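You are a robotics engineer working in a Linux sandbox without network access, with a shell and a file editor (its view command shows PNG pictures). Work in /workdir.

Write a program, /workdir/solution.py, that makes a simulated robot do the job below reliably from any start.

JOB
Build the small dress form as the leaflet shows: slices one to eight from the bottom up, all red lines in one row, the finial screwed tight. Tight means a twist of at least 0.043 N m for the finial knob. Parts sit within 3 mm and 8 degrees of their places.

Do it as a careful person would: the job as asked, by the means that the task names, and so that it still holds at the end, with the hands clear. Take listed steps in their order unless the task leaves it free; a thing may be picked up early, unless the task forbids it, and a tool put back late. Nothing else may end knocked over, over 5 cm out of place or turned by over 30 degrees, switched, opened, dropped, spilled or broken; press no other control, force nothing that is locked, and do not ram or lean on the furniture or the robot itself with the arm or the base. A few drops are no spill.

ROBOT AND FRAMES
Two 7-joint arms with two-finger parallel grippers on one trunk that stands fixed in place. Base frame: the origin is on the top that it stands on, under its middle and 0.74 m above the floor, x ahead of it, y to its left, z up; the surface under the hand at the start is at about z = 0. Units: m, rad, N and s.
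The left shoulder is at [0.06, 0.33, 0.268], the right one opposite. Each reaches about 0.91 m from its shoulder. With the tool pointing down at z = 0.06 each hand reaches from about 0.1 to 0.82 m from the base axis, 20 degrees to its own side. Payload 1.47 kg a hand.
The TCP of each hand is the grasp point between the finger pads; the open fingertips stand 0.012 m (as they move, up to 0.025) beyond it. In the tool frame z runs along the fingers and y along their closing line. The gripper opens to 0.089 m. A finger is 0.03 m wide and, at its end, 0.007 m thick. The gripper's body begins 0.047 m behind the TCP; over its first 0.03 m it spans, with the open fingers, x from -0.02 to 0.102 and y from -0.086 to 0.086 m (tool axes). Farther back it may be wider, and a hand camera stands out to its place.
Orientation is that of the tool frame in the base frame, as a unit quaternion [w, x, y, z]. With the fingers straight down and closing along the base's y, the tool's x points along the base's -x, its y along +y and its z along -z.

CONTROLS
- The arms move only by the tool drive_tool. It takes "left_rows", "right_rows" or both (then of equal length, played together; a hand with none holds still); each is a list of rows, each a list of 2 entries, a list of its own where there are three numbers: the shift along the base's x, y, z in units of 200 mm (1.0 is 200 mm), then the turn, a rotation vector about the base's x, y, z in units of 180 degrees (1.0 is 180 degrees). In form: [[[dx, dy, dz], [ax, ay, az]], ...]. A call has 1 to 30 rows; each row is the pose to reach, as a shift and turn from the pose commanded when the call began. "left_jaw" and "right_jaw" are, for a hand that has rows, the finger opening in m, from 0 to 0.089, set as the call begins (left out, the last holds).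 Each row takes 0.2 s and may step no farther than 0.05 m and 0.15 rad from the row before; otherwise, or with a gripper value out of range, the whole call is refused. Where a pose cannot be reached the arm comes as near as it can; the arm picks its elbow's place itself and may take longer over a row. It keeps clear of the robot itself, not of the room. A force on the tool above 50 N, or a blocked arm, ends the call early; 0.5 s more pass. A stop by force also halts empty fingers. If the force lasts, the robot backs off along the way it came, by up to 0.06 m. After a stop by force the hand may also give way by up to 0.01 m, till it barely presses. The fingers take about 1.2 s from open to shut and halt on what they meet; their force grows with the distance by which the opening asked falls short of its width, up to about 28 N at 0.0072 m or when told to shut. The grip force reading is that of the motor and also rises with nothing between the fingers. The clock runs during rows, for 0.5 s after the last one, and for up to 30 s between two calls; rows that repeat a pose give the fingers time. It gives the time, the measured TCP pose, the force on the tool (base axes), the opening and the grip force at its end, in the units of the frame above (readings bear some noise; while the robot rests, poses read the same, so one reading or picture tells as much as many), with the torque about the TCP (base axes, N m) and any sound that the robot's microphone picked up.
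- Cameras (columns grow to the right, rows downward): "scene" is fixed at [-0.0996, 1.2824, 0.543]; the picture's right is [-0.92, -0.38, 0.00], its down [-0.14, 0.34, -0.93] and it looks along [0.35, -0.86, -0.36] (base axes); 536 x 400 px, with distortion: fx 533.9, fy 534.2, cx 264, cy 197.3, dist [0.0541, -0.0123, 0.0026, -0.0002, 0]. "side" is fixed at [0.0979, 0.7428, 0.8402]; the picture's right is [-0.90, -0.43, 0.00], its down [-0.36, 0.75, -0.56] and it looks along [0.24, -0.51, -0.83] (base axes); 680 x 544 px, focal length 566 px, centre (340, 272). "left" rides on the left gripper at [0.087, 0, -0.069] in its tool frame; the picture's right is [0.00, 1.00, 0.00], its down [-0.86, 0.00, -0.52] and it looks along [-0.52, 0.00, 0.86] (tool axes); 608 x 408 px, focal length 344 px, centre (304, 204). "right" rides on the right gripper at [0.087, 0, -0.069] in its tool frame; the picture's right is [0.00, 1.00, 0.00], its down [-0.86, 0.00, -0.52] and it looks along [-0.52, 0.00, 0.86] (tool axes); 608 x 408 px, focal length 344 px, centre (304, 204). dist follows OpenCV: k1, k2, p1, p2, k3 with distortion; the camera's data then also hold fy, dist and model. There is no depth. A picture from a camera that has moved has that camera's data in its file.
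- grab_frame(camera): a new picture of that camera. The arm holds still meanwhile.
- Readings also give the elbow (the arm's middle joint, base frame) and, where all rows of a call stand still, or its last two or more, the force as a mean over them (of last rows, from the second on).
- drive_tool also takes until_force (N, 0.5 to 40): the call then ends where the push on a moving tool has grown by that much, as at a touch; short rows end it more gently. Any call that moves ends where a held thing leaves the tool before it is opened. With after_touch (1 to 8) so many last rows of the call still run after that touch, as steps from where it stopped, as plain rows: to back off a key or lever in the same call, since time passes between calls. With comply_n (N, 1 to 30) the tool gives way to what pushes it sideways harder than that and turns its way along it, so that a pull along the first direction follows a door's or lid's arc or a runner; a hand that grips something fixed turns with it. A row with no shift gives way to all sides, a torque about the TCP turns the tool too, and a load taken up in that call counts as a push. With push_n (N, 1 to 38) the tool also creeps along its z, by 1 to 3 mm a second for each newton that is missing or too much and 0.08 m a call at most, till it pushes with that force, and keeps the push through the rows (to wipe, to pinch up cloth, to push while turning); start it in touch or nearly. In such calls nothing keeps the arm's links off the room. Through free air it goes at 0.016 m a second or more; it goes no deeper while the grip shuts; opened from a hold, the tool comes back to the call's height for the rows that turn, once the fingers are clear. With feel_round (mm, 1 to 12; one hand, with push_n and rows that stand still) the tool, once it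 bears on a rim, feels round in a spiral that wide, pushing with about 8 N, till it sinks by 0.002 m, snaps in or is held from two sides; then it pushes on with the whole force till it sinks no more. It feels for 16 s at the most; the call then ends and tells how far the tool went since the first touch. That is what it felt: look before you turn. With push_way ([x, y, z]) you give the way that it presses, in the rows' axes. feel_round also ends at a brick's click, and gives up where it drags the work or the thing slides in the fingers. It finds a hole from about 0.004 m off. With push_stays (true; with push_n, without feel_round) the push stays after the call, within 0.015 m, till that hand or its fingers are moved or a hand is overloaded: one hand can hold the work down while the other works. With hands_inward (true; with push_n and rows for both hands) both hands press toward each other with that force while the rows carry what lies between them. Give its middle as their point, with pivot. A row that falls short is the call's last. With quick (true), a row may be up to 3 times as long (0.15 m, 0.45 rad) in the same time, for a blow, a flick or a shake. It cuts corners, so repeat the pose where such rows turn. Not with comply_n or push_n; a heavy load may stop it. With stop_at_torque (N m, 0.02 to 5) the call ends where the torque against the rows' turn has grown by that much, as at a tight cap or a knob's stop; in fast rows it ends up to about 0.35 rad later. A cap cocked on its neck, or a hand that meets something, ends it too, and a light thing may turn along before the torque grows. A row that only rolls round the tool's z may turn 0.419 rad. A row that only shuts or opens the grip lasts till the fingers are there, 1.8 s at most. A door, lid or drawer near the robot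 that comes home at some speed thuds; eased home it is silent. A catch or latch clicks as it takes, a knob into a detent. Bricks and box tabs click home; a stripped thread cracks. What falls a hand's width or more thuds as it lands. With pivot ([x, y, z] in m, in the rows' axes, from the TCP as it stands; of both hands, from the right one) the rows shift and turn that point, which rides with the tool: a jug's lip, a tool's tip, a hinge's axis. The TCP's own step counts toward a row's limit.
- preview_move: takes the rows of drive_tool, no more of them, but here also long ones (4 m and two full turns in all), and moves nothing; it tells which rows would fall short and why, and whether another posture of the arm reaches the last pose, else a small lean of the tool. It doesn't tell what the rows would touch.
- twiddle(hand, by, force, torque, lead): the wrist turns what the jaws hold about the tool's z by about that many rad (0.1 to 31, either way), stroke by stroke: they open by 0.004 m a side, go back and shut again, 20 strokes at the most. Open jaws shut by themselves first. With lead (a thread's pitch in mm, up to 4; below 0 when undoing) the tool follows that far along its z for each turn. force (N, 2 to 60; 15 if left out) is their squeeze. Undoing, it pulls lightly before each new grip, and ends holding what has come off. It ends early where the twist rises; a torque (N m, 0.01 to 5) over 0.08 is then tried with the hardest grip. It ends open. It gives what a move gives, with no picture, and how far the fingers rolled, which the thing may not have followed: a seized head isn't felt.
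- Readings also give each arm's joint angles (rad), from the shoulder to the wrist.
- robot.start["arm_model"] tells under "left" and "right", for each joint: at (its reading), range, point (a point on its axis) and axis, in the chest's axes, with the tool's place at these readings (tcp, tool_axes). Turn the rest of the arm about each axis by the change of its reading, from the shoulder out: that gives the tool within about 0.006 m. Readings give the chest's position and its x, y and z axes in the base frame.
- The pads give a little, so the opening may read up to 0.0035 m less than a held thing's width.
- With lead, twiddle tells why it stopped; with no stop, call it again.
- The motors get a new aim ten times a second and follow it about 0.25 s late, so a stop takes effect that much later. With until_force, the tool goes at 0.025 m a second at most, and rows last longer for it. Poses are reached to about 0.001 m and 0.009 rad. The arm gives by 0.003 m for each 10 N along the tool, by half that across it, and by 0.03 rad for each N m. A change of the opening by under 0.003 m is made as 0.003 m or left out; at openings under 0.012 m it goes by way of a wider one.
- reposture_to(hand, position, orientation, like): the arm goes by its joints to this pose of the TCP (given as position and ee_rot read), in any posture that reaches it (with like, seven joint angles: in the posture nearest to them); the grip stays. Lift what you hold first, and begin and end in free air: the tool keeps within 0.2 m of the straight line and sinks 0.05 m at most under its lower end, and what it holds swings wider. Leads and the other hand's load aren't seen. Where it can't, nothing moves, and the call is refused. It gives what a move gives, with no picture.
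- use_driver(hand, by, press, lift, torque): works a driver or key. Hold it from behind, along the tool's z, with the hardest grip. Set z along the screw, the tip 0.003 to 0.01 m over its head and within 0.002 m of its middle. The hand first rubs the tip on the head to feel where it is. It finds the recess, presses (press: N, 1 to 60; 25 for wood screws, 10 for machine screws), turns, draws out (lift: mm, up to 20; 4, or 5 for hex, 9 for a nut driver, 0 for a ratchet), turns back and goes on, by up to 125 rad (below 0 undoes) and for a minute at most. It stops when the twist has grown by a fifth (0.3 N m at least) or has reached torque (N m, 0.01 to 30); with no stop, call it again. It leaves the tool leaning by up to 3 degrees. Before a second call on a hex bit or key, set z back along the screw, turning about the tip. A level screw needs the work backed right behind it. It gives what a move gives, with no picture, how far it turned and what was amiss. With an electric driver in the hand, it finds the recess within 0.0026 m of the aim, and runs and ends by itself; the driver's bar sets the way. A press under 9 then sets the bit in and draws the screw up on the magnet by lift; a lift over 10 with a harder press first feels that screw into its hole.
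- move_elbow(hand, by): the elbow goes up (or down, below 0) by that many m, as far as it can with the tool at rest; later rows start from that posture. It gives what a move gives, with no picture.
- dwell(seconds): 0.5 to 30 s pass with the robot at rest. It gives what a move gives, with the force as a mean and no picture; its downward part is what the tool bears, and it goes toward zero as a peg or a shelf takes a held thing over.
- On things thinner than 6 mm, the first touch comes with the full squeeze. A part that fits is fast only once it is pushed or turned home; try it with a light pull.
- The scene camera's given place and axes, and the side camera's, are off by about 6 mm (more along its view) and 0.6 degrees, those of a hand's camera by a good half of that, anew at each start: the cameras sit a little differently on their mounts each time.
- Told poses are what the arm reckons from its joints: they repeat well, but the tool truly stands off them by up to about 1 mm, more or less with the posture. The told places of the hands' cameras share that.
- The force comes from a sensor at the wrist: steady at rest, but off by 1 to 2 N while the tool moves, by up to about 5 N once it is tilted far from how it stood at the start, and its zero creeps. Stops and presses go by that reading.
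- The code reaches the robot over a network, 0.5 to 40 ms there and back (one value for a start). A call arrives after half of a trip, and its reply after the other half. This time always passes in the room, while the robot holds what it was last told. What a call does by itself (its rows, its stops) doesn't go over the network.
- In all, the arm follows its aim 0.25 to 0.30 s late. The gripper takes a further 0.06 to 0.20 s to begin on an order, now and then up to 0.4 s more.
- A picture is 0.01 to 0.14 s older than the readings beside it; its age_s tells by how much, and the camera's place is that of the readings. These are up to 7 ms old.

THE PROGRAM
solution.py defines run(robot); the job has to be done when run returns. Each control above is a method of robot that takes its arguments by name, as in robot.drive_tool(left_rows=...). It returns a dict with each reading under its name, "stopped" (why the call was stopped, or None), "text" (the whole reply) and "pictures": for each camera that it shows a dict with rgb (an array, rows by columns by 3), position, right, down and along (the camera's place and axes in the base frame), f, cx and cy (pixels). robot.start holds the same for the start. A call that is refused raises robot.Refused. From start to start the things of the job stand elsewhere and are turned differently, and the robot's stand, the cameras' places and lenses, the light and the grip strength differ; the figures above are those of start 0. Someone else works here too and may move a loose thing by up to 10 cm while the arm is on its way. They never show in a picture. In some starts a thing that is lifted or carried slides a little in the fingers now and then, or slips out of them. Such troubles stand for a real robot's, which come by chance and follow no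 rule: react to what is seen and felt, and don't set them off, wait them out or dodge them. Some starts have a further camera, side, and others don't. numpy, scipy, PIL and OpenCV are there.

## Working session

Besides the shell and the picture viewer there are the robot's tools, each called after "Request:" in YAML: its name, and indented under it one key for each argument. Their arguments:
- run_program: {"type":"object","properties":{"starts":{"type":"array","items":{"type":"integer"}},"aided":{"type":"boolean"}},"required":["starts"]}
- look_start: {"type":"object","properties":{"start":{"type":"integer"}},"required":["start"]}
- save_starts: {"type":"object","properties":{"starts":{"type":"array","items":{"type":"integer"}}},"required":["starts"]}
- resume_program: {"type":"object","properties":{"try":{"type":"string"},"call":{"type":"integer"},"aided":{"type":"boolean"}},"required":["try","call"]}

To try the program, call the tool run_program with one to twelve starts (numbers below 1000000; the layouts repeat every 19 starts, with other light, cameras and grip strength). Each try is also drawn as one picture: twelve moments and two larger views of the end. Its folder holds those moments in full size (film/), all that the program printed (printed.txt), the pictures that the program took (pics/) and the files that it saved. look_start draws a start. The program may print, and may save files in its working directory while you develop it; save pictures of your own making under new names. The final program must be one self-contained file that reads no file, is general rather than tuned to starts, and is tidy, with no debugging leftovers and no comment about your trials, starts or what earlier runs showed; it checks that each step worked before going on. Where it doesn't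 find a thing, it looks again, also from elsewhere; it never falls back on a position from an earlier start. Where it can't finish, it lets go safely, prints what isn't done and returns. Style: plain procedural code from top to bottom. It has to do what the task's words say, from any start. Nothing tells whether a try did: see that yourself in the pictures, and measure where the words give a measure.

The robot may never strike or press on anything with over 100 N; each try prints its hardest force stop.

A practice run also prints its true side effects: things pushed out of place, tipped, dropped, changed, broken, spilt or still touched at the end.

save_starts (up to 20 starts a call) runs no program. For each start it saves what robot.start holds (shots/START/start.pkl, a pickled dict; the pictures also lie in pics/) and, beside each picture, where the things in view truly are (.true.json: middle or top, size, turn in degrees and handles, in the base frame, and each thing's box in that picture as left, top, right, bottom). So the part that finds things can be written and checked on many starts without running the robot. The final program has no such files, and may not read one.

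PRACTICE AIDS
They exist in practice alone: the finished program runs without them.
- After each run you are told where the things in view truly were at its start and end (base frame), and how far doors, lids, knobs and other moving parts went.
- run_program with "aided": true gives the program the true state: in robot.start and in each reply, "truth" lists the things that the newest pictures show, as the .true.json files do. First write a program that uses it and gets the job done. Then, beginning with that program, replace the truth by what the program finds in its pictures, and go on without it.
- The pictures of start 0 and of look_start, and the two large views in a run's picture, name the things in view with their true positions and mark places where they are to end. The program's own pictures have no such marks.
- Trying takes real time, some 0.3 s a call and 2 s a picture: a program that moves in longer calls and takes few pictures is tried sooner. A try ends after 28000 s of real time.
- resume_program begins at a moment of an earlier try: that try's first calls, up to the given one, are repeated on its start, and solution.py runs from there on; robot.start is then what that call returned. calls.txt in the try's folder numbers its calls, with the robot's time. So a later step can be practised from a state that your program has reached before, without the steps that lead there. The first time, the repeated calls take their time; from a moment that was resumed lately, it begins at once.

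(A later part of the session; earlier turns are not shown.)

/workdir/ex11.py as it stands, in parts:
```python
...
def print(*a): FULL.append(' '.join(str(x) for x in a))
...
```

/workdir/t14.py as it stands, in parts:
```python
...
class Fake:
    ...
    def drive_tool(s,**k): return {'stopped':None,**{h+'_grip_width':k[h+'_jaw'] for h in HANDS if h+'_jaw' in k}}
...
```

Request:
resume_program:
  try: "048_start164"
  call: 200

```text
start 164: the program ran to its end; ended at 258 s after 0 calls; force stops 1, the hardest at 50 N; side effects: form slice4 is still touched; picture: runs/050_start164/film.png
truly, at the start (base frame, m): dress form foot middle [0.351, 0.104, 0.015], turned -163.0 degrees; turned stem middle [0.138, -0.04, 0.018], turned -145.0 degrees; oval plate middle [0.272, 0.273, 0.016], turned -90.0 degrees; thigh slice middle [0.282, -0.101, 0.019], turned -74.0 degrees; hip slice middle [0.445, 0.397, 0.019], turned -97.0 degrees; high hip slice middle [0.444, -0.177, 0.019], turned -81.0 degrees; waist slice middle [0.361, 0.249, 0.019], turned -25.0 degrees; midriff slice middle [0.354, -0.209, 0.019], turned -152.0 degrees; bust slice middle [0.266, 0.398, 0.019], turned -99.0 degrees; chest slice middle [0.438, -0.053, 0.019], turned -88.0 degrees; shoulder slice middle [0.356, 0.397, 0.019], turned -82.0 degrees; neck block middle [0.442, 0.307, 0.018], turned -44.0 degrees; finial knob middle [0.436, -0.264, 0.011], turned 54.0 degrees; dress form leaflet middle [0.616, 0.085, 0.133], turned -87.0 degrees; slice tray middle [0.357, 0.335, 0.005], turned -90.0 degrees; stem tray middle [0.357, -0.115, 0.005], turned -90.0 degrees
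truly, at the end (base frame, m): dress form foot middle [0.351, 0.104, 0.015], turned -163.0 degrees; turned stem middle [0.351, 0.104, 0.036], turned -164.0 degrees; oval plate middle [0.351, 0.103, 0.056], turned -164.0 degrees; thigh slice middle [0.351, 0.103, 0.071], turned -164.0 degrees; hip slice middle [0.352, 0.103, 0.089], turned -164.0 degrees; high hip slice middle [0.352, 0.104, 0.107], turned -164.0 degrees; waist slice middle [0.34, 0.136, 0.175], turned -161.0 degrees; midriff slice middle [0.354, -0.209, 0.019], turned -152.0 degrees; bust slice middle [0.266, 0.398, 0.019], turned -99.0 degrees; chest slice middle [0.438, -0.053, 0.019], turned -88.0 degrees; shoulder slice middle [0.356, 0.397, 0.019], turned -82.0 degrees; neck block middle [0.442, 0.307, 0.018], turned -44.0 degrees; finial knob middle [0.436, -0.264, 0.011], turned 54.0 degrees; slice tray middle [0.357, 0.335, 0.005], turned -90.0 degrees; dress form leaflet middle [0.616, 0.085, 0.133], turned -87.0 degrees; stem tray middle [0.357, -0.115, 0.005], turned -90.0 degrees
[]
```

Request:
resume_program:
  try: "048_start164"
  call: 87

```text
start 164: the program ran to its end; ended at 114 s after 0 calls; force stops 0; side effects: form stem is still touched; picture: runs/051_start164/film.png
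truly, at the start (base frame, m): dress form foot middle [0.351, 0.104, 0.015], turned -163.0 degrees; turned stem middle [0.138, -0.04, 0.018], turned -145.0 degrees; oval plate middle [0.272, 0.273, 0.016], turned -90.0 degrees; thigh slice middle [0.282, -0.101, 0.019], turned -74.0 degrees; hip slice middle [0.445, 0.397, 0.019], turned -97.0 degrees; high hip slice middle [0.444, -0.177, 0.019], turned -81.0 degrees; waist slice middle [0.361, 0.249, 0.019], turned -25.0 degrees; midriff slice middle [0.354, -0.209, 0.019], turned -152.0 degrees; bust slice middle [0.266, 0.398, 0.019], turned -99.0 degrees; chest slice middle [0.438, -0.053, 0.019], turned -88.0 degrees; shoulder slice middle [0.356, 0.397, 0.019], turned -82.0 degrees; neck block middle [0.442, 0.307, 0.018], turned -44.0 degrees; finial knob middle [0.436, -0.264, 0.011], turned 54.0 degrees; dress form leaflet middle [0.616, 0.085, 0.133], turned -87.0 degrees; slice tray middle [0.357, 0.335, 0.005], turned -90.0 degrees; stem tray middle [0.357, -0.115, 0.005], turned -90.0 degrees
truly, at the end (base frame, m): dress form foot middle [0.351, 0.104, 0.015], turned -163.0 degrees; turned stem middle [0.352, 0.105, 0.046], turned -162.0 degrees; oval plate middle [0.272, 0.273, 0.016], turned -90.0 degrees; thigh slice middle [0.282, -0.101, 0.019], turned -74.0 degrees; hip slice middle [0.445, 0.397, 0.019], turned -97.0 degrees; high hip slice middle [0.444, -0.177, 0.019], turned -81.0 degrees; waist slice middle [0.361, 0.249, 0.019], turned -25.0 degrees; midriff slice middle [0.354, -0.209, 0.019], turned -152.0 degrees; bust slice middle [0.266, 0.398, 0.019], turned -99.0 degrees; chest slice middle [0.438, -0.053, 0.019], turned -88.0 degrees; shoulder slice middle [0.356, 0.397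, 0.019], turned -82.0 degrees; neck block middle [0.442, 0.307, 0.018], turned -44.0 degrees; finial knob middle [0.436, -0.264, 0.011], turned 54.0 degrees; stem tray middle [0.357, -0.115, 0.005], turned -90.0 degrees; slice tray middle [0.357, 0.335, 0.005], turned -90.0 degrees; dress form leaflet middle [0.616, 0.085, 0.133], turned -87.0 degrees
["stopped in row 8 (right hand): the force on the tool changed by as much as was asked; the commanded pose now lies on the row's line, as far along as the tool got"]
```

Request:
resume_program:
  try: "048_start164"
  call: 152

```text
start 164: the program ran to its end; ended at 197 s after 0 calls; force stops 0; side effects: none; picture: runs/052_start164/film.png
truly, at the start (base frame, m): dress form foot middle [0.351, 0.104, 0.015], turned -163.0 degrees; turned stem middle [0.138, -0.04, 0.018], turned -145.0 degrees; oval plate middle [0.272, 0.273, 0.016], turned -90.0 degrees; thigh slice middle [0.282, -0.101, 0.019], turned -74.0 degrees; hip slice middle [0.445, 0.397, 0.019], turned -97.0 degrees; high hip slice middle [0.444, -0.177, 0.019], turned -81.0 degrees; waist slice middle [0.361, 0.249, 0.019], turned -25.0 degrees; midriff slice middle [0.354, -0.209, 0.019], turned -152.0 degrees; bust slice middle [0.266, 0.398, 0.019], turned -99.0 degrees; chest slice middle [0.438, -0.053, 0.019], turned -88.0 degrees; shoulder slice middle [0.356, 0.397, 0.019], turned -82.0 degrees; neck block middle [0.442, 0.307, 0.018], turned -44.0 degrees; finial knob middle [0.436, -0.264, 0.011], turned 54.0 degrees; dress form leaflet middle [0.616, 0.085, 0.133], turned -87.0 degrees; slice tray middle [0.357, 0.335, 0.005], turned -90.0 degrees; stem tray middle [0.357, -0.115, 0.005], turned -90.0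 degrees
truly, at the end (base frame, m): dress form foot middle [0.351, 0.104, 0.015], turned -163.0 degrees; turned stem middle [0.351, 0.104, 0.036], turned -163.0 degrees; oval plate middle [0.351, 0.103, 0.056], turned -163.0 degrees; thigh slice middle [0.351, 0.102, 0.071], turned -162.0 degrees; hip slice middle [0.445, 0.397, 0.019], turned -97.0 degrees; high hip slice middle [0.444, -0.177, 0.019], turned -81.0 degrees; waist slice middle [0.361, 0.249, 0.019], turned -25.0 degrees; midriff slice middle [0.354, -0.209, 0.019], turned -152.0 degrees; bust slice middle [0.266, 0.398, 0.019], turned -99.0 degrees; chest slice middle [0.438, -0.053, 0.019], turned -88.0 degrees; shoulder slice middle [0.356, 0.397, 0.019], turned -82.0 degrees; neck block middle [0.442, 0.307, 0.018], turned -44.0 degrees; finial knob middle [0.436, -0.264, 0.011], turned 54.0 degrees; slice tray middle [0.357, 0.335, 0.005], turned -90.0 degrees; yellow t-shirt middle [0.341, 0.657, 0.032], its own corners (two of the hem, then the upper outer ends) [[0.337, 0.736, 0.001], [0.345, 0.664, 0.001], [0.243, 0.608, 0.001], [0.418, 0.712, 0.001]], the middle of its top edge [0.318, 0.573, 0.005], 20% lying open; stem tray middle [0.357, -0.115, 0.005], turned -90.0 degrees
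[]
```

Request:
resume_program:
  try: "048_start164"
  call: 172

```text
start 164: the program ran to its end; ended at 220 s after 0 calls; force stops 0; side effects: none; picture: runs/053_start164/film.png
truly, at the start (base frame, m): dress form foot middle [0.351, 0.104, 0.015], turned -163.0 degrees; turned stem middle [0.138, -0.04, 0.018], turned -145.0 degrees; oval plate middle [0.272, 0.273, 0.016], turned -90.0 degrees; thigh slice middle [0.282, -0.101, 0.019], turned -74.0 degrees; hip slice middle [0.445, 0.397, 0.019], turned -97.0 degrees; high hip slice middle [0.444, -0.177, 0.019], turned -81.0 degrees; waist slice middle [0.361, 0.249, 0.019], turned -25.0 degrees; midriff slice middle [0.354, -0.209, 0.019], turned -152.0 degrees; bust slice middle [0.266, 0.398, 0.019], turned -99.0 degrees; chest slice middle [0.438, -0.053, 0.019], turned -88.0 degrees; shoulder slice middle [0.356, 0.397, 0.019], turned -82.0 degrees; neck block middle [0.442, 0.307, 0.018], turned -44.0 degrees; finial knob middle [0.436, -0.264, 0.011], turned 54.0 degrees; dress form leaflet middle [0.616, 0.085, 0.133], turned -87.0 degrees; slice tray middle [0.357, 0.335, 0.005], turned -90.0 degrees; stem tray middle [0.357, -0.115, 0.005], turned -90.0 degrees
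truly, at the end (base frame, m): dress form foot middle [0.351, 0.104, 0.015], turned -163.0 degrees; turned stem middle [0.351, 0.105, 0.036], turned -163.0 degrees; oval plate middle [0.351, 0.103, 0.056], turned -163.0 degrees; thigh slice middle [0.351, 0.103, 0.071], turned -162.0 degrees; hip slice middle [0.352, 0.103, 0.089], turned -162.0 degrees; high hip slice middle [0.444, -0.177, 0.019], turned -81.0 degrees; waist slice middle [0.361, 0.249, 0.019], turned -25.0 degrees; midriff slice middle [0.354, -0.209, 0.019], turned -152.0 degrees; bust slice middle [0.266, 0.398, 0.019], turned -99.0 degrees; chest slice middle [0.438, -0.053, 0.019], turned -88.0 degrees; shoulder slice middle [0.356, 0.397, 0.019], turned -82.0 degrees; neck block middle [0.442, 0.307, 0.018], turned -44.0 degrees; finial knob middle [0.436, -0.264, 0.011], turned 54.0 degrees; stem tray middle [0.357, -0.115, 0.005], turned -90.0 degrees; yellow t-shirt middle [0.341, 0.657, 0.032], its own corners (two of the hem, then the upper outer ends) [[0.337, 0.736, 0.001], [0.345, 0.664, 0.001], [0.243, 0.608, 0.001], [0.418, 0.712, 0.001]], the middle of its top edge [0.318, 0.573, 0.005], 20% lying open; dress form leaflet middle [0.616, 0.085, 0.133], turned -87.0 degrees
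[]
```

Request:
resume_program:
  try: "048_start164"
  call: 189

```text
start 164: the program ran to its end; ended at 243 s after 0 calls; force stops 1, the hardest at 50 N; side effects: none; picture: runs/054_start164/film.png
truly, at the start (base frame, m): dress form foot middle [0.351, 0.104, 0.015], turned -163.0 degrees; turned stem middle [0.138, -0.04, 0.018], turned -145.0 degrees; oval plate middle [0.272, 0.273, 0.016], turned -90.0 degrees; thigh slice middle [0.282, -0.101, 0.019], turned -74.0 degrees; hip slice middle [0.445, 0.397, 0.019], turned -97.0 degrees; high hip slice middle [0.444, -0.177, 0.019], turned -81.0 degrees; waist slice middle [0.361, 0.249, 0.019], turned -25.0 degrees; midriff slice middle [0.354, -0.209, 0.019], turned -152.0 degrees; bust slice middle [0.266, 0.398, 0.019], turned -99.0 degrees; chest slice middle [0.438, -0.053, 0.019], turned -88.0 degrees; shoulder slice middle [0.356, 0.397, 0.019], turned -82.0 degrees; neck block middle [0.442, 0.307, 0.018], turned -44.0 degrees; finial knob middle [0.436, -0.264, 0.011], turned 54.0 degrees; dress form leaflet middle [0.616, 0.085, 0.133], turned -87.0 degrees; slice tray middle [0.357, 0.335, 0.005], turned -90.0 degrees; stem tray middle [0.357, -0.115, 0.005], turned -90.0 degrees
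truly, at the end (base frame, m): dress form foot middle [0.351, 0.104, 0.015], turned -163.0 degrees; turned stem middle [0.351, 0.104, 0.036], turned -164.0 degrees; oval plate middle [0.351, 0.103, 0.056], turned -164.0 degrees; thigh slice middle [0.351, 0.103, 0.071], turned -164.0 degrees; hip slice middle [0.352, 0.103, 0.089], turned -164.0 degrees; high hip slice middle [0.352, 0.104, 0.107], turned -164.0 degrees; waist slice middle [0.361, 0.249, 0.019], turned -25.0 degrees; midriff slice middle [0.354, -0.209, 0.019], turned -152.0 degrees; bust slice middle [0.266, 0.398, 0.019], turned -99.0 degrees; chest slice middle [0.438, -0.053, 0.019], turned -88.0 degrees; shoulder slice middle [0.356, 0.397, 0.019], turned -82.0 degrees; neck block middle [0.442, 0.307, 0.018], turned -44.0 degrees; finial knob middle [0.436, -0.264, 0.011], turned 54.0 degrees; yellow t-shirt middle [0.341, 0.657, 0.032], its own corners (two of the hem, then the upper outer ends) [[0.337, 0.736, 0.001], [0.345, 0.664, 0.001], [0.243, 0.608, 0.001], [0.418, 0.712, 0.001]], the middle of its top edge [0.318, 0.573, 0.005], 20% lying open; slice tray middle [0.357, 0.335, 0.005], turned -90.0 degrees; stem tray middle [0.357, -0.115, 0.005], turned -90.0 degrees
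['stops so far: 1, the hardest at 50 N']
```

Request:
resume_program:
  try: "048_start164"
  call: 176

```text
start 164: the program ran to its end; ended at 228 s after 0 calls; force stops 1, the hardest at 50 N; side effects: form slice3 is still touched; picture: runs/055_start164/film.png
truly, at the start (base frame, m): dress form foot middle [0.351, 0.104, 0.015], turned -163.0 degrees; turned stem middle [0.138, -0.04, 0.018], turned -145.0 degrees; oval plate middle [0.272, 0.273, 0.016], turned -90.0 degrees; thigh slice middle [0.282, -0.101, 0.019], turned -74.0 degrees; hip slice middle [0.445, 0.397, 0.019], turned -97.0 degrees; high hip slice middle [0.444, -0.177, 0.019], turned -81.0 degrees; waist slice middle [0.361, 0.249, 0.019], turned -25.0 degrees; midriff slice middle [0.354, -0.209, 0.019], turned -152.0 degrees; bust slice middle [0.266, 0.398, 0.019], turned -99.0 degrees; chest slice middle [0.438, -0.053, 0.019], turned -88.0 degrees; shoulder slice middle [0.356, 0.397, 0.019], turned -82.0 degrees; neck block middle [0.442, 0.307, 0.018], turned -44.0 degrees; finial knob middle [0.436, -0.264, 0.011], turned 54.0 degrees; dress form leaflet middle [0.616, 0.085, 0.133], turned -87.0 degrees; slice tray middle [0.357, 0.335, 0.005], turned -90.0 degrees; stem tray middle [0.357, -0.115, 0.005], turned -90.0 degrees
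truly, at the end (base frame, m): dress form foot middle [0.351, 0.104, 0.015], turned -163.0 degrees; turned stem middle [0.351, 0.105, 0.036], turned -163.0 degrees; oval plate middle [0.351, 0.103, 0.056], turned -163.0 degrees; thigh slice middle [0.351, 0.103, 0.071], turned -162.0 degrees; hip slice middle [0.352, 0.103, 0.089], turned -162.0 degrees; high hip slice middle [0.369, 0.045, 0.182], turned -162.0 degrees; waist slice middle [0.361, 0.249, 0.019], turned -25.0 degrees; midriff slice middle [0.354, -0.209, 0.019], turned -152.0 degrees; bust slice middle [0.266, 0.398, 0.019], turned -99.0 degrees; chest slice middle [0.438, -0.053, 0.019], turned -88.0 degrees; shoulder slice middle [0.356, 0.397, 0.019], turned -82.0 degrees; neck block middle [0.442, 0.307, 0.018], turned -44.0 degrees; finial knob middle [0.436, -0.264, 0.011], turned 54.0 degrees; stem tray middle [0.357, -0.115, 0.005], turned -90.0 degrees; dress form leaflet middle [0.616, 0.085, 0.133], turned -87.0 degrees; yellow t-shirt middle [0.341, 0.657, 0.032], its own corners (two of the hem, then the upper outer ends) [[0.337, 0.736, 0.001], [0.345, 0.664, 0.001], [0.243, 0.608, 0.001], [0.418, 0.712, 0.001]], the middle of its top edge [0.318, 0.573, 0.005], 20% lying open
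['stops so far: 1, the hardest at 50 N']
```

```bash
cd /workdir && cat > solution.py <<'E'
def run(robot):
    print(" | ".join(l for l in robot.start["text"].splitlines() if not l.startswith(("left", "chest"))))
E
```

```text
(no output)
```

Request:
resume_program:
  try: "048_start164"
  call: 174

```text
start 164: the program ran to its end; ended at 223 s after 0 calls; force stops 1, the hardest at 50 N; side effects: form slice3 is still touched; picture: runs/056_start164/film.png
truly, at the start (base frame, m): dress form foot middle [0.351, 0.104, 0.015], turned -163.0 degrees; turned stem middle [0.138, -0.04, 0.018], turned -145.0 degrees; oval plate middle [0.272, 0.273, 0.016], turned -90.0 degrees; thigh slice middle [0.282, -0.101, 0.019], turned -74.0 degrees; hip slice middle [0.445, 0.397, 0.019], turned -97.0 degrees; high hip slice middle [0.444, -0.177, 0.019], turned -81.0 degrees; waist slice middle [0.361, 0.249, 0.019], turned -25.0 degrees; midriff slice middle [0.354, -0.209, 0.019], turned -152.0 degrees; bust slice middle [0.266, 0.398, 0.019], turned -99.0 degrees; chest slice middle [0.438, -0.053, 0.019], turned -88.0 degrees; shoulder slice middle [0.356, 0.397, 0.019], turned -82.0 degrees; neck block middle [0.442, 0.307, 0.018], turned -44.0 degrees; finial knob middle [0.436, -0.264, 0.011], turned 54.0 degrees; dress form leaflet middle [0.616, 0.085, 0.133], turned -87.0 degrees; slice tray middle [0.357, 0.335, 0.005], turned -90.0 degrees; stem tray middle [0.357, -0.115, 0.005], turned -90.0 degrees
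truly, at the end (base frame, m): dress form foot middle [0.351, 0.104, 0.015], turned -163.0 degrees; turned stem middle [0.351, 0.105, 0.036], turned -163.0 degrees; oval plate middle [0.351, 0.103, 0.056], turned -163.0 degrees; thigh slice middle [0.351, 0.103, 0.071], turned -162.0 degrees; hip slice middle [0.352, 0.103, 0.089], turned -162.0 degrees; high hip slice middle [0.445, -0.177, 0.019], turned -81.0 degrees; waist slice middle [0.361, 0.249, 0.019], turned -25.0 degrees; midriff slice middle [0.354, -0.209, 0.019], turned -152.0 degrees; bust slice middle [0.266, 0.398, 0.019], turned -99.0 degrees; chest slice middle [0.438, -0.053, 0.019], turned -88.0 degrees; shoulder slice middle [0.356, 0.397, 0.019], turned -82.0 degrees; neck block middle [0.442, 0.307, 0.018], turned -44.0 degrees; finial knob middle [0.436, -0.264, 0.011], turned 54.0 degrees; stem tray middle [0.357, -0.115, 0.005], turned -90.0 degrees; yellow t-shirt middle [0.341, 0.657, 0.032], its own corners (two of the hem, then the upper outer ends) [[0.337, 0.736, 0.001], [0.345, 0.664, 0.001], [0.243, 0.608, 0.001], [0.418, 0.712, 0.001]], the middle of its top edge [0.318, 0.573, 0.005], 20% lying open; dress form leaflet middle [0.616, 0.085, 0.133], turned -87.0 degrees
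time: 223.4 | right_position: [0.4437, -0.1761, 0.0497] | right_ee_rot: [-0.001, 0.996, 0.084, 0.0] | right_wrist_force: [-0.1, 0.1, -0.1] | right_mean force: [-0.28, 0.22, 1.4] | right_moment: [-0.03, 0.0, -0.01] | right_grip_width: 0.0316 | right_gripper_force: 28.1 | right_joint angles: [0.323, 0.145, 0.058, 2.456, -0.014, 0.539, 0.223] | right_elbow: [0.149, -0.297, 0.5499] | right joints allow a turn about the tool's z of: [2.967, -3.316] | stops so far: 1, the hardest at 50 N | stopped in row 1 (right hand): the force on the tool passed its limit at 50 N (the readings are from after the stop); the commanded pose is now the measured one
```

```bash
cd /workdir && sed -n 1,140p src/e_parts.py; grep -c "passed its limit" runs/0[234]*/full.txt 2>/dev/null | grep -v ":0"; grep -h "passed its limit" runs/0[234]*/full.txt | cut -c1-200 | head
```

```text
# ---------------------------------------------------------------- the parts (sizes in mm)
# A part's frame: origin under its middle, z up, the red line toward -y, the thick peg toward -x.

SLICES = [f"slice {number}" for number in range(1, 9)]
ORDER = ["foot", "stem", "plate", *SLICES, "neck block", "finial"]
LINED = ["foot", "plate", *SLICES]
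SECTIONS = np.array([(40.0, 25.0, 27.0), (41.6, 25.8, 29.8), (38.1, 24.6, 27.3), (30.9, 21.5, 20.5),
                     (28.4, 21.2, 19.1), (33.0, 26.6, 20.5), (37.0, 31.9, 22.3), (42.8, 23.8, 22.6)])
BULGES = np.array([(1.3, 0.9, 1.2), (1.1, 1.0, 0.8), (1.1, 0.4, 0.1), (-0.1, -0.3, 0.0),
                   (0.8, -0.7, 0.3), (0.1, -0.1, 0.4), (0.7, 0.8, 1.1)])
SHOULDER = [(0, 42.8, 23.8, 22.6), (4, 44.6, 22.4, 22.0), (8, 45.2, 20.3, 21.1), (12, 42.3, 17.8, 19.5),
            (15, 36.6, 16.6, 17.8), (18, 30.9, 14.9, 15.8)]
RED_WIDTHS = [10.4, 10.0, 8.3, 7.1, 7.5, 9.4, 10.0, 11.0]
RED = np.array([0.75, -1.25, 0.5], np.float32)
BRASS = np.array([0.3, 0.8, -0.6], np.float32)
DARK = np.array([-0.4, -0.4, -0.2], np.float32)
DIGITS = """
...---.. ..-++-.. .-###+.. ..-###-. .------. ........ .+####+. ...--...
..-+#-.. .-####+. .+#+##-. ..-###-. .+####-. ..-++-.. .+++##+. .-####-.
.-###-.. .+#+-##. .++--#+. ..+#+#-. .+#+--.. .-####-. ....+#+. .+#++#+.
..-+#-.. .##--##. ....+#+. ..#++#-. .+#--... .+#--#+. ...-##-. .+#--#+.
...+#-.. .-+.-#+. ...-##-. .-#-+#-. .+####-. .+#-.--. ...-#+.. .+#-+#+.
...+#-.. ....+#-. ...-##-. .+#.+#-. .+#++#+. .##---.. ...+#-.. .-####-.
...+#-.. ...-#+.. ....+#+. .++.+#-. .--.-#+. .#####-. ..-##... .+#++#-.
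...+#-.. ..-##-.. .++.-#+. .#+-+#+. ....-#+. .##++#+. ..-#+... .+#--#+.
...+#-.. ..+#-... .##.-#+. -######. .++.-#+. .##--#+. ..+#-... .+#.-#+.
...+#-.. .-##-... .+#+##-. .---+#+. .##--#+. .##--#+. ..##-... .+#--#+.
...+#-.. .+####+. .-+##+.. ....+#-. .+####-. .+#++#+. .-##.... .-####-.
...++-.. .++++++. ........ .....-.. ..++++.. .-####-. ..--.... ..+++-..
""".split()


def oval(z, half_length, front, back, power=2.27, count=64):
    angle = (np.arange(count) + 0.5) * 2 * np.pi / count
    x, y = np.cos(angle), np.sin(angle)
    radius = (np.abs(x) ** power + np.abs(y) ** power) ** (-1 / power)
    return np.column_stack([half_length * radius * x, np.where(y < 0, front, back) * radius * y, np.full(count, z)])


def turned(profile, x=0.0, count=32):
    return np.array([oval(z, r, r, r, 2, count) + [x, 0, 0] for z, r in profile])


def square_peg(bottom, top, half):
    return np.array([[(x, y, z) for x, y in ((half, half), (-half, half), (-half, -half), (half, -half))]
                     for z in (bottom, top)])


def round_pegs(z):
    return [turned([(z, r), (z + 6.6, r)], x, 16) for x, r in ((-12, 4.55), (12, 3.25))]


def solid(pieces, rise, period, red=(), red_width=0.0, holes=(), mark=None, faces=()):
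    """A model made of convex pieces from the bottom up, each a pile of rings.

    The next part sits higher by rise. The part looks the same after a turn by period. A red line runs along the
    (y, z) points of red, and holes are rings in the underside. By its mark it is known when it stands upright,
    by the marks on its faces when it has tumbled.
    """
    vertices, built = np.zeros((0, 3)), []
    for rings in pieces:
        index = len(vertices) + np.arange(rings.size // 3).reshape(rings.shape[:2])
        ahead = np.roll(rings, -1, 1)
        sides = unit(np.cross(ahead[1:] - rings[:-1], rings[1:] - ahead[:-1]))
        lid = np.broadcast_to(UP, sides[:1].shape)
        edges = np.stack([np.vstack([index, index[:-1]]), np.vstack([np.roll(index, -1, 1), index[1:]])], 2)
        normals = np.stack([np.vstack([-lid, sides, sides]), np.vstack([sides, lid, np.roll(sides, 1, 1)])], 2)
        sharp = normals.prod(2).sum(2) < 0.62
        built.append({"index": index.ravel(), "edges": edges[sharp], "normals": normals[sharp],
                      "red": np.zeros(sharp.sum(), bool), "base": rings[0, 0, 2] / 1000})
        vertices = np.vstack([vertices, rings.reshape(-1, 3)])
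    lines = [(np.vstack([ring, ring[0]]), np.tile(-UP, (len(ring), 1)), False) for ring in holes]
    for side in (1, -1) if len(red) else ():
        path = np.column_stack([np.full(len(red), side * red_width / 2), red])
        lines.append((path[::side], unit(np.cross([1, 0, 0], np.diff(path, axis=0)))[::side], True))
    body = built[0]
    for path, outward, is_red in lines:
        index = len(vertices) + np.arange(len(path))
        body["edges"] = np.vstack([body["edges"], np.column_stack([index[:-1], index[1:]])])
        body["normals"] = np.vstack([body["normals"], np.stack([outward, outward], 1)])
        body["red"] = np.append(body["red"], np.full(len(outward), is_red))
        vertices = np.vstack([vertices, path])
    return {"vertices": vertices / 1000, "pieces": built, "rise": rise / 1000, "period": period, "mark": mark,
            "faces": faces, "body": pieces[0].reshape(-1, 3) / 1000,
            "radius": np.hypot(*vertices[:, :2].T).max() / 1000}


def marking(x, y, z, ink, colour, anchor=(0, 0, 0)):
    """A pattern on a part: how much of the colour lies at which points. Its anchor shows as a small spot."""
    return {"points": np.stack(np.broadcast_arrays(x, y, z), -1).reshape(-1, 3) / 1000, "colour": colour,
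            "ink": unit((ink - np.mean(ink)).ravel()), "anchor": np.array(anchor) / 1000}


def digit(k, x, y):
    ink = np.pad([[".-+#".index(c) / 3 for c in row] for row in DIGITS[k::8]], 1)
    across, along = np.meshgrid(np.arange(-4.5, 5), np.arange(6.5, -7, -1))
    return marking(x + across, y + along, 18, cv2.GaussianBlur(ink, (0, 0), 0.5), DARK, (x, y, 18))


def red_line(near, far):
    """A red line on a part's top, between two (y, z) points."""
    x, part = np.meshgrid(np.arange(-6.0, 7), np.linspace(0, 1, 10))
    return marking(x, *(a + (b - a) * part for a, b in zip(near, far)), np.exp(-(x / 1.6) ** 2), RED)


def dots(places, radii, z, height, colour):
    """Holes or peg tops at these x, each sampled on two circles inside it and on two round it."""
    x, ring, angle = np.meshgrid(places, np.arange(4), np.arange(12) * np.pi / 6, indexing="ij")
    radius = np.array(radii)[:, :, None]
    return marking(x + radius * np.cos(angle), radius * np.sin(angle), z + height * (ring < 2), 1.0 * (ring < 2),
                   colour, (places[0], 0, z + height))


def slice_rings(k):
    if k == 7:
        return SHOULDER
    return [(18 * u, *((1 - u) * SECTIONS[k] + u * SECTIONS[k + 1] + 4 * u * (1 - u) * BULGES[k]))
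            for u in np.linspace(0, 1, 5)]


def slice_body(k):
    return np.array([oval(*ring) for ring in slice_rings(k)])


def hole(radius):
    return dots((0,), [(0.35 * radius, 0.7 * radius, 1.65 * radius, 2.2 * radius)], 0, 0, DARK)


def slice_model(k):
    pegs, mark = (round_pegs(18), digit(k, 0, -13)) if k < 7 else ([square_peg(18, 24.4, 4.0)], digit(k, 19, 0))
    red = [(-front, z) for z, _, front, _ in slice_rings(k)[:5 if k < 7 else 4]]
    holes = [oval(0, r, r, r, 2, 16) + [x, 0, 0] for x, r in ((-12, 5.2), (12, 3.9))]
    under = dots((-12, 12), [(2, 4, 6.5, 9), (1.4, 2.8, 5.1, 7.5)], 0, 0, DARK)
    return solid([slice_body(k), *pegs], 18, 2 * np.pi, red, RED_WIDTHS[k], holes, mark, (mark, under))


STUD = dots((0,), [(0.7, 1.6, 7.5, 10)], 15, 7, BRASS)
MODELS = {
runs/022_start71/full.txt:1
   ! 5 t9 reposture_to the right forearm leant on something, up to 19 N|stops so far: 1, the hardest at 50 N|stopped (right hand): the force on the tool passed its limit at 50 N (the readings are from
```

```bash
cd /workdir && cat src/f_fit.py src/g_find.py; cat src/z_dbg.py | head -60
```

```text
# ---------------------------------------------------------------- fitting a part's outline to pictures

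def told_camera(picture):
    T = shift(*picture["position"])
    T[:3, :3] = Rotation.from_matrix(np.column_stack([picture[k] for k in ("right", "down", "along")])).as_matrix()
    return T


def make_view(picture, tool, mount, jaw):
    return {"rgb": picture["rgb"].astype(np.float32), "f": picture["f"], "centre": (picture["cx"], picture["cy"]),
            "tool": tool, "mount": mount, "jaw": jaw, "covers": []}


def camera_of(view):
    return view["tool"] @ view["mount"]


def project(view, points, T=np.eye(4)):
    local = apply(inverse(camera_of(view)) @ T, points)
    return local[..., :2] / np.maximum(local[..., 2:], 0.005) * view["f"] + view["centre"]


def cast(view, pixel, z):
    """The point at height z that a pixel shows."""
    camera = camera_of(view)
    ray = camera[:3, :3] @ np.append((np.asarray(pixel) - view["centre"]) / view["f"], 1)
    return camera[:3, 3] + ray * (z - camera[2, 3]) / min(ray[2], -1e-6)


def pixels(image, places):
    flat = np.asarray(places, np.float32).reshape(-1, 2)
    padded = np.resize(flat, (len(flat) // 1024 + 1, 1024, 2))
    values = cv2.remap(image, padded, None, cv2.INTER_LINEAR, borderMode=cv2.BORDER_REPLICATE)
    return values.reshape(-1, *image.shape[2:])[:len(flat)].reshape(*np.shape(places)[:-1], *image.shape[2:])


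def hull_of(places):
    return cv2.convexHull(places.astype(np.float32), returnPoints=False)[:, 0]


def depth_inside(hull, places):
    """How deep pixels lie inside a convex polygon (negative outside)."""
    inward = unit((np.roll(hull, -1, 0) - hull)[:, ::-1] * [-1, 1])
    return (places @ inward.T - (hull * inward).sum(1)).min(1)


def finger_covers(view):
    """Polygons that the two fingers hide."""
    tip, half = fingertip(view["jaw"]), view["jaw"] / 2
    covers = []
    for side in (-1, 1):
        corners = [[x, side * (half + y), tip + z] for x in (-0.016, 0.016)
                   for y, z in ((0, 0), (0.007, 0), (0, -0.05), (0.016, -0.05))]
        places = project(view, corners, view["tool"])
        covers.append(places[hull_of(places)])
    return covers


def in_sight(view, places, margin=3.0):
    size = np.array(view["rgb"].shape[1::-1])
    seen = np.all((places > margin) & (places < size - 1 - margin), axis=1)
    for cover in finger_covers(view) + view["covers"]:
        seen &= depth_inside(cover, places) < -margin
    return seen


def outline(view, model, T, spacing=3.0):
    """Points on the part's visible edges, with their pixels and their normals in the picture."""
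    vertices = model["vertices"]
    places = project(view, vertices, T)
    eye = apply(inverse(T), camera_of(view)[:3, 3])
    ends, red, owners, hulls = [], [], [], []
    for number, piece in enumerate(model["pieces"]):
        hull = piece["index"][hull_of(places[piece["index"]])]
        sight = unit(eye - vertices[piece["edges"][:, 0]])
        facing = np.einsum("ek,efk->ef", sight, piece["normals"]).min(1) > 0.12
        ends += [np.column_stack([hull, np.roll(hull, -1)]), piece["edges"][facing]]
        red += [np.zeros(len(hull), bool), piece["red"][facing]]
        owners.append(np.full(len(hull) + facing.sum(), number))
        hulls.append(places[hull])
    ends, red, owners = np.vstack(ends), np.concatenate(red), np.concatenate(owners)
    along = places[ends[:, 1]] - places[ends[:, 0]]
    length = np.linalg.norm(along, axis=1)
    passed = np.cumsum(length)
    marks = np.arange(min(spacing, passed[-1]) / 2, passed[-1], max(spacing, passed[-1] / 600))
    edge = np.searchsorted(passed, marks)
    part = (1 - (passed[edge] - marks) / length[edge])[:, None]
    points = vertices[ends[edge, 0]] * (1 - part) + vertices[ends[edge, 1]] * part
    places = project(view, points, T)
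    seen = in_sight(view, places)
    share = seen.mean()
    owner, bases = owners[edge], np.array([piece["base"] for piece in model["pieces"]])
    for number, hull in enumerate(hulls):
        behind = (owner != number) & ((owner < number) == (eye[2] > bases[np.maximum(owner, number)]))
        seen[behind] &= depth_inside(hull, places[behind]) < -1.5
    edge = edge[seen]
    return {"points": points[seen], "places": places[seen], "normals": unit(along[edge, ::-1] * [1, -1]),
            "red": red[edge], "share": share}


def edge_profiles(view, line, reach):
    """The strength of colour steps along each normal, every half pixel within reach."""
    offsets = np.arange(-reach - 2, reach + 2.1, 0.5)
    across = line["normals"][:, ::-1] * [1, -1]
    places = (line["places"][:, None, None] + offsets[:, None, None] * line["normals"][:, None, None]
              + np.array([-1.2, 0, 1.2])[:, None] * across[:, None, None])
    colours = pixels(view["rgb"], places).mean(2)
    taps = np.arange(-4, 5) * np.exp(-np.arange(-4, 5) ** 2 / 4.5)
    steps = np.lib.stride_tricks.sliding_window_view(colours, 9, axis=1) @ (2 * taps / (taps @ np.arange(-4, 5)))
    strength = np.where(line["red"][:, None], np.maximum(steps @ RED, 0), np.linalg.norm(steps, axis=2))
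    level = colours.mean((1, 2))[:, None]
    return offsets[4:-4], strength * np.sqrt(150 / (level + 30))


def find_edges(view, line, reach):
    """For each outline point, how far along its normal the likeliest edge lies, and a weight."""
    offsets, strength = edge_profiles(view, line, reach)
    before, here, after = strength[:, :-2], strength[:, 1:-1], strength[:, 2:]
    merit = np.where((here >= before) & (here > after), here ** 0.7 * np.exp(-(offsets[1:-1] / reach) ** 2), 0)
    rows, best = np.arange(len(merit)), merit.argmax(1)
    before, here, after = before[rows, best], here[rows, best], after[rows, best]
    offset = offsets[1:-1][best] + 0.25 * (before - after) / np.minimum(before - 2 * here + after, -1e-6)
    weight = (merit[rows, best] > 0) * here ** 2 / (here ** 2 + 8.0 ** 2)
    return np.clip(offset, -reach, reach), weight / (1 + (3 * offset / reach) ** 2) ** 2


def edge_maps(view):
    """For eight directions, how clearly each pixel shows an edge across that direction (0 to 1)."""
    if "maps" not in view:
        smooth = cv2.GaussianBlur(view["rgb"], (0, 0), 1.1)
        across, down = (cv2.Sobel(smooth, cv2.CV_32F, dx, 1 - dx, scale=1 / 8) for dx in (1, 0))
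        xx, xy, yy = (cv2.transform(a * b, np.ones((1, 3)))
                      for a, b in ((across, across), (across, down), (down, down)))
        steps = np.array([np.sqrt(np.abs(c * c * xx + 2 * c * s * xy + s * s * yy)) for c, s in
                          np.float32([(np.cos(angle), np.sin(angle)) for angle in np.arange(8) * np.pi / 8])])
        view["maps"] = np.maximum(steps - np.roll(steps, 4, 0), 0) / (steps + 3)
    return view["maps"]


def outline_scores(view, line, moves):
    """How well the outline lies on edges when it is moved by each of these whole pixel steps."""
    maps = edge_maps(view)
    _, height, width = maps.shape
    direction = np.round(np.arctan2(*line["normals"].T[::-1]) * 8 / np.pi).astype(int) % 8
    columns, rows = np.round(line["places"]).astype(int).T
    columns, rows = np.clip(columns + moves[:, :1], 0, width - 1), np.clip(rows + moves[:, 1:], 0, height - 1)
    return maps.ravel()[(direction * height + rows) * width + columns].mean(1)


def find_shift(view, line, reach):
    """The pixel step within reach that best lays the whole outline on edges, and its score."""
    steps = np.arange(-reach, reach + 1)
    moves = np.stack(np.meshgrid(steps, steps), 2).reshape(-1, 2)
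    scores = outline_scores(view, line, moves)
    return moves[scores.argmax()], scores.max()


def twist(step):
    return shift(*step[:3]) @ turn(*step[3:])


def edge_terms(view, model, T, reach):
    """The outline's errors and weights, and its slopes for small motions of the part, the camera and the tool."""
    line = outline(view, model, T)
    if len(line["points"]) < 12:
        return np.zeros(0), np.zeros(0), np.zeros((0, 18))
    if reach > 9:
        move, score = find_shift(view, line, reach)
        error = line["normals"] @ move
        weight = np.full(len(error), 8 * (score > 0.25) / len(error))
    else:
        error, weight = find_edges(view, line, reach)
    seen_from = inverse(camera_of(view)) @ T
    points = apply(seen_from, line["points"])
    depth, normals = points[:, 2:], line["normals"]
    gradient = view["f"] / depth * np.hstack([normals, -(normals * points[:, :2]).sum(1, keepdims=True) / depth])
    slopes = []
    for frame, sign in ((inverse(seen_from), 1), (np.eye(4), -1), (view["mount"], -1)):
        way = sign * gradient @ frame[:3, :3].T
        slopes += [way, np.cross(apply(frame, points), way)]
    return error, weight, np.hstack(slopes)


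def refine(views, name, T, slack, reaches=(6, 5, 4, 3, 2, 2), mount_slack=(1e-7,) * 6):
    """Fits a part's pose, and if it is given slack the camera's mount, to pictures of one hand.

    A slack tells how far each of x, y, z and the three turns may be off. Returns the pose and the mount.
    """
    count = 12 + 6 * len(views)
    spread = np.concatenate([slack, mount_slack, np.tile([0.0004] * 3 + [0.0008] * 3, len(views))])
    state = np.zeros(count)
    for reach in reaches:
        normal, pull = np.diag(spread ** -2.0), -state / spread ** 2
        for k, view in enumerate(views):
            index = np.r_[:12, 12 + 6 * k:18 + 6 * k]
            if reach > 9:
                edge_maps(view)
            moved = {**view, "mount": view["mount"] @ twist(state[6:12]),
                     "tool": view["tool"] @ twist(state[index[12:]])}
            error, weight, slopes = edge_terms(moved, MODELS[name], T @ twist(state[:6]), reach)
            normal[np.ix_(index, index)] += slopes.T @ (slopes * weight[:, None])
            pull[index] += slopes.T @ (weight * error)
        state += np.linalg.solve(normal, pull)
    return T @ twist(state[:6]), views[0]["mount"] @ twist(state[6:12])


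def mark_shades(view, mark, poses):
    """For each pose of a part, the picture's pattern at the place of its mark, without its level and contrast."""
    local = (inverse(camera_of(view)) @ poses).astype(np.float32)
    x, y, z = (local[:, :3, :3] @ mark["points"].T.astype(np.float32) + local[:, :3, 3:]).swapaxes(0, 1)
    scale = view["f"] / np.maximum(z, 0.005)
    places = np.stack([x * scale + view["centre"][0], y * scale + view["centre"][1]], 2)
    shade = pixels(cv2.transform(view["rgb"], mark["colour"][None]), places)
    shade -= shade.mean(1, keepdims=True)
    return shade / np.sqrt((shade ** 2).sum(1, keepdims=True) + 9 * shade.shape[1])


def mark_score(view, mark, poses):
    """For each pose of a part, how well the picture shows its mark there (-1 to 1)."""
    return mark_shades(view, mark, poses) @ mark["ink"]


def edge_score(view, name, T):
    """How well the picture shows the part's outline at this pose (0 to 1)."""
    line = outline(view, MODELS[name], T)
    return find_shift(view, line, 1)[1] if line["share"] > 0.35 and len(line["points"]) > 12 else 0.0


def middle_of(name, T):
    return apply(T, MODELS[name]["rise"] / 2 * UP)


def best_shift(view, name, T, reach):
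    """The shift of T, within reach (m) and level if seen from above, at which the outline fits best: (score, pose)."""
    line, camera = outline(view, MODELS[name], T), camera_of(view)
    if len(line["points"]) <= 12:
        return -1.0, T
    sight = middle_of(name, T) - camera[:3, 3]
    move, score = find_shift(view, line, int(reach * view["f"] / np.linalg.norm(sight)) + 1)
    ray = sight + camera[:3, :2] @ move * (sight @ camera[:3, 2]) / view["f"]
    return score, shift(*(ray * sight[2] / ray[2] if unit(ray)[2] < -0.4 else ray) - sight) @ T


def best_of(scored):
    return max(scored, key=lambda entry: entry[0])


def search(view, name, T, reach, yaws=(0.0,)):
    """The pose, within reach of T and turned by one of the yaws, whose outline fits best."""
    return best_of(best_shift(view, name, T @ turn(0, 0, yaw), reach) for yaw in yaws)[1]


# ---------------------------------------------------------------- recognising parts

def dark_spots(view, channel, size, z, sign=1):
    """Places at height z that look dark (with sign -1, light) in a colour channel over about this radius, by rank."""
    eye = camera_of(view)[:3, 3]
    scale = min(1.0, 4.5 * (eye[2] - z) / (size * view["f"]))
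    weight = np.ones(view["rgb"].shape[:2], np.float32)
    for cover in finger_covers(view) + view["covers"]:
        cv2.fillConvexPoly(weight, np.round(cover).astype(np.int32), 0.0)
    weight = cv2.erode(weight, np.ones((7, 7)))
    shrunk = [cv2.resize(image, None, fx=scale, fy=scale, interpolation=cv2.INTER_AREA)
              for image in (sign * np.log(view["rgb"][..., channel] + 12) * weight, weight)]
    shade, weight = (cv2.GaussianBlur(image, (0, 0), 2.7) for image in shrunk)
    xx, xy, yy = (cv2.Sobel(shade / (weight + 1e-4), cv2.CV_32F, 2 - k, k, scale=0.25) for k in range(3))
    depth = (xx + yy - np.hypot(xx - yy, 2 * xy)) * (weight > 0.6)
    rows, columns = np.nonzero((depth == cv2.dilate(depth, np.ones((7, 7)))) & (depth > 0.002))
    found = (np.column_stack([columns, rows])[np.argsort(-depth[rows, columns])] + 0.5) / scale - 0.5
    places = np.array([cast(view, pixel, z) for pixel in found]).reshape(-1, 3)
    length = np.linalg.norm(places - eye, axis=1)
    return places[(length < 0.55) & (eye[2] - z > 0.6 * length)]


def level_poses(places, yaws):
    poses = np.tile(np.eye(4), (len(places), len(yaws), 1, 1))
    poses[..., :3, :3] = Rotation.from_rotvec(np.outer(yaws, UP)).as_matrix()
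    poses[..., :3, 3] = np.asarray(places)[:, None]
    return poses.reshape(-1, 4, 4)


def measure(views, name, T, reach, tilt=0.002):
    """Fits a part that stands within reach of T to the views."""
    keyed = MODELS[name]["period"] > 0
    T = search(views[-1], name, T, reach, np.radians([0, -5, 5, -10, 10]) if keyed else [0])
    return refine(views, name, T, [0.003, 0.003, 0.003, tilt, tilt, 0.1 if keyed else 1e-5])[0]


def slice_guesses(view, names, place):
    """Names and poses of the slices whose digit may be the dark patch at this place."""
    poses = level_poses(place + np.mgrid[-3:4, -3:4, :1].reshape(3, -1).T * 0.0013, np.arange(36) * np.pi / 18)
    grid = MODELS[SLICES[0]]["mark"]
    shades, guesses = mark_shades(view, grid, poses @ shift(*-grid["anchor"])), []
    for name in names:
        mark = MODELS[name]["mark"]
        scores = shades @ mark["ink"]
        first = scores.argmax()
        second = np.argmax(scores * (poses[:, :3, 0] @ poses[first, :3, 0] < 0))
        guesses += [(scores[k], name, poses[k] @ shift(*-mark["anchor"])) for k in (first, second)]
    guesses.sort(key=lambda guess: -guess[0])
    return [(name, T) for score, name, T in guesses[:4] if score > max(0.7, guesses[0][0] - 0.15)]


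def outline_guess(view, name, place):
    """The pose at which a dark part would best explain the dark patch at this place."""
    model = MODELS[name]
    T = shift(*place - model["rise"] / 2 * UP)
    T = search(view, name, T, 0.3 * model["radius"] + 0.004, np.arange(12 if name == "plate" else 1) * np.pi / 12)
    if name == "stem":
        return search(view, name, T, 0.001, np.arange(6) * np.pi / 12)
    if model["period"]:
        yaws = np.arange(120) * np.pi / 60
        tries = T @ level_poses(np.zeros((1, 3)), yaws if name == "foot" else yaws[np.abs(np.sin(yaws)) < 0.2])
        return tries[mark_score(view, model["mark"], tries).argmax()]
    return T


def is_material(name, shade):
    """Whether the logarithm of a colour suits the black foot, the brass finial or the brown wooden parts."""
    reddish, yellowish = shade[:2] - shade[1:]
    return reddish < 0.2 if name == "foot" else reddish > 0.08 and (yellowish > 0.62) == (name == "finial")


def figure(view, name, T):
    """How cleanly a dark part's silhouette parts from its surroundings (0 to 1); 0 if the colour isn't the part's."""
    places = project(view, MODELS[name]["vertices"], T)
    low, high = places.min(0), places.max(0)
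    grid = (low + high) / 2 + np.mgrid[-0.7:0.7:24j, -0.7:0.7:24j].reshape(2, -1).T * (high - low)
    grid = grid[in_sight(view, grid)]
    pieces = [places[piece["index"]] for piece in MODELS[name]["pieces"]]
    depth = np.max([depth_inside(piece[hull_of(piece)], grid) for piece in pieces], 0) / (high - low).mean()
    colours = np.log(pixels(view["rgb"], grid) + 8)
    inside, outside = colours[depth > 0.02], colours[(depth < -0.02) & (depth > -0.15)]
    if min(len(inside), len(outside)) < 20:
        return 0.0
    own, around = np.median(inside, 0), np.median(outside, 0)
    if not is_material(name, own) or own[2] > around[2] - 0.1:
        return 0.0
    way = (np.eye(3) - 0.8 / 3) @ (own - around)
    between = way @ (own + around) / 2
    return max(0.0, np.mean(inside @ way > between) - np.mean(outside @ way > between))


def likeness(view, name, T):
    """How clearly the view shows this loose part at this pose: 1 to 2, or 0 if it doesn't."""
    signs = [mark_score(view, MODELS[name]["mark"], T[None])[0]] if MODELS[name]["mark"] else []
    if name not in SLICES and not (name == "plate" and signs[0] > 0.88):
        signs.insert(0, figure(view, name, T))
    edge = edge_score(view, name, T)
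    if edge < 0.42 or signs[0] < 0.6 or signs[-1] < 0.45 or edge + np.mean(signs) < (1.25 if name == "stem" else 1.33):
        return 0.0
    return edge + np.mean(signs) - 0.1 * (name == "stem")


def recognise(view, names, floor, allowed):
    """Sightings (likeness, name, pose, view) of upright parts at about this floor height and at allowed places."""
    guesses = []
    for group, channel, size, z, most in ((SLICES, 0, 0.005, 0.018, 24), (["plate"], 2, 0.03, 0.006, 5),
                                          (["stem", "neck block", "finial"], 2, 0.013, 0.01, 8),
                                          (["foot"], 2, 0.05, 0.009, 3)):
        wanted = [name for name in group if name in names]
        places = dark_spots(view, channel, size, floor + z) if wanted else np.zeros((0, 3))
        for place in places[allowed(places)][:most]:
            guesses += (slice_guesses(view, wanted, place) if group is SLICES else
                        [(name, outline_guess(view, name, place)) for name in wanted])
    sightings = []
    for name, T in guesses:
        if edge_score(view, name, search(view, name, T, 0.002, [0, -0.1, 0.1])) > 0.33:
            T = measure([view], name, T, 0.004)
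            sightings.append((likeness(view, name, T), name, T, view))
    view.pop("maps", None)
    return [sighting for sighting in sightings if sighting[0] > 0]


def roughness(view, points):
    """How steeply the picture changes at each point: small on bare wood or felt, nan where it is hidden."""
    shade = cv2.GaussianBlur(np.log(view["rgb"] + 20), (0, 0), 1.3)
    slope = np.hypot(*(cv2.Sobel(shade, cv2.CV_32F, dx, 1 - dx, scale=1 / 8) for dx in (1, 0))).max(2)
    places = project(view, points)
    seen = in_sight(view, places.reshape(-1, 2)).reshape(places.shape[:-1])
    return np.where(seen, pixels(slope, places), np.nan)


def covered_by(view, name, T):
    """The view with what this part hides left out."""
    places = project(view, MODELS[name]["vertices"], T)
    return {**view, "covers": [places[hull_of(places)]]}

import pickle, time
LOG=[]
STD=('time','head pan','left_','right_','chest','left joints','right joints')
LONG=dict(zip(ORDER,['dress form foot','turned stem','oval plate','thigh slice','hip slice','high hip slice','waist slice','midriff slice','bust slice','chest slice','shoulder slice','neck block','finial knob']))
np.set_printoptions(suppress=True,linewidth=200)
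def call(job, control, **arguments):
    try:
        reply = getattr(job["robot"], control)(**arguments)
    except job["robot"].Refused as e:
        print('   ! refused',control,str(e)[:300]); raise
    job["now"].update(reply)
    job['n']=job.get('n',0)+1
    ex=[l for l in reply['text'].split('\n') if not l.startswith(STD) and l!='taken' and (reply['stopped'] or not l.startswith('stops so far'))]
    if (ex or reply['stopped']) and not (control=='preview_move' and 'short' not in reply['text']): print('   !',job['n'],'t%.0f'%job['now']['time'],control,'|'.join(ex)[:360].replace('; the commanded pose now lies on the row\'s line, as far along as the tool got',''))
    if control=='grab_frame':
        c=arguments['camera']; p=reply['pictures'][c]
        if c in HANDS: job.setdefault('lag',[]).append(dif(tool_pose(job,c),told_camera(p)@inverse(job['told mount'][c])))
        LOG.append({'n':job['n'],'tag':job.get('tag',''),'cam':c,'pic':p,'mount':job['mount'].get(c),'told':job['told mount'].get(c),'read':{k:v for k,v in job['now'].items() if k not in('pictures','arm_model','text')}})
    return reply
def status(job,h,tag=''):
    r=job['now']; T=tool_pose(job,h)
    print(tag,h,'#%d t%.1f'%(job.get('n',0),r['time']),(T[:3,3]*1000).round(1),'yaw %.1f'%np.degrees(yaw_of(T)),'F',r[h+'_wrist_force'],'M',r[h+'_moment'],'w',r[h+'_grip_width'],r[h+'_gripper_force'])
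def savelog():
    for l in LOG:
        if not isinstance(l['pic']['rgb'],bytes): l['pic']={**l['pic'],'rgb':cv2.imencode('.png',l['pic']['rgb'])[1].tobytes()}
    pickle.dump(LOG,open('log.pkl','wb'))
def dif(A,B):
    E=inverse(A)@B; return np.r_[E[:3,3]*1000,np.degrees(rotvec(E))].round(1)
def true_pose(t,name):
    b=MODELS[name]['body']; return upright(t['centre'][0],t['centre'][1],t['foot_top_z'][0],np.radians(t['yaw']))@shift(0,-(b[:,1].max()+b[:,1].min())/2,0)
def truth_now(job,name):
    for t in job['now'].get('truth',[]):
        if t['name']==LONG[name]: return true_pose(t,name)
def note(*fits):
    LOG[-1].setdefault('fits',[]).extend(fits)
def aided_job(robot):
    T={t['name']:t for t in robot.start['truth']}; fc=T['dress form foot']['centre']
    job={'robot':robot,'arm':{h:build_arm(robot.start,h) for h in HANDS},'now':dict(robot.start),'form':true_pose(T['dress form foot'],'foot'),'top':'foot',
         'parts':{n:true_pose(T[LONG[n]],n) for n in ORDER[1:] if LONG[n] in T},'trays':[upright(*t['centre'][:2],0,np.radians(t['yaw'])) for n,t in T.items() if 'tray' in n],
         'room':{'leaflet':T['dress form leaflet']['centre'][0]-0.105,'middle':fc[1]}}
    job['told mount']={h:inverse(tool_pose(job,h))@told_camera(robot.start['pictures'][h]) for h in HANDS}; job['mount']=dict(job['told mount'])
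    return job
```

```bash
cd /workdir && cat > solution.py <<'E'
def run(robot):
    print(robot.start["right_position"], robot.start["right_grip_width"], robot.start["right_wrist_force"])
    z0 = robot.start["right_position"][2]
    z = z0
    for dz in (0.0005, 0.0, 0.0005, 0.0, -0.0005, 0.001, -0.001):
        r = robot.drive_tool(right_rows=[[[0, 0, (z0 + dz - z) / 0.2], [0, 0, 0]]] * 2)
        a = r["right_position"][2]; f = r["right_wrist_force"]
        r = robot.drive_tool(right_rows=[[[0, 0, 0], [0, 0, 0]]], right_jaw=0)
        print(dz, a, f, "->", r["right_position"], r["right_wrist_force"], r.get("right_mean force"), r["right_grip_width"], r["stopped"])
        r = robot.drive_tool(right_rows=[[[0, 0, 0], [0, 0, 0]]], right_jaw=0.0436)
        z = r["right_position"][2]
E
```

```text
(no output)
```

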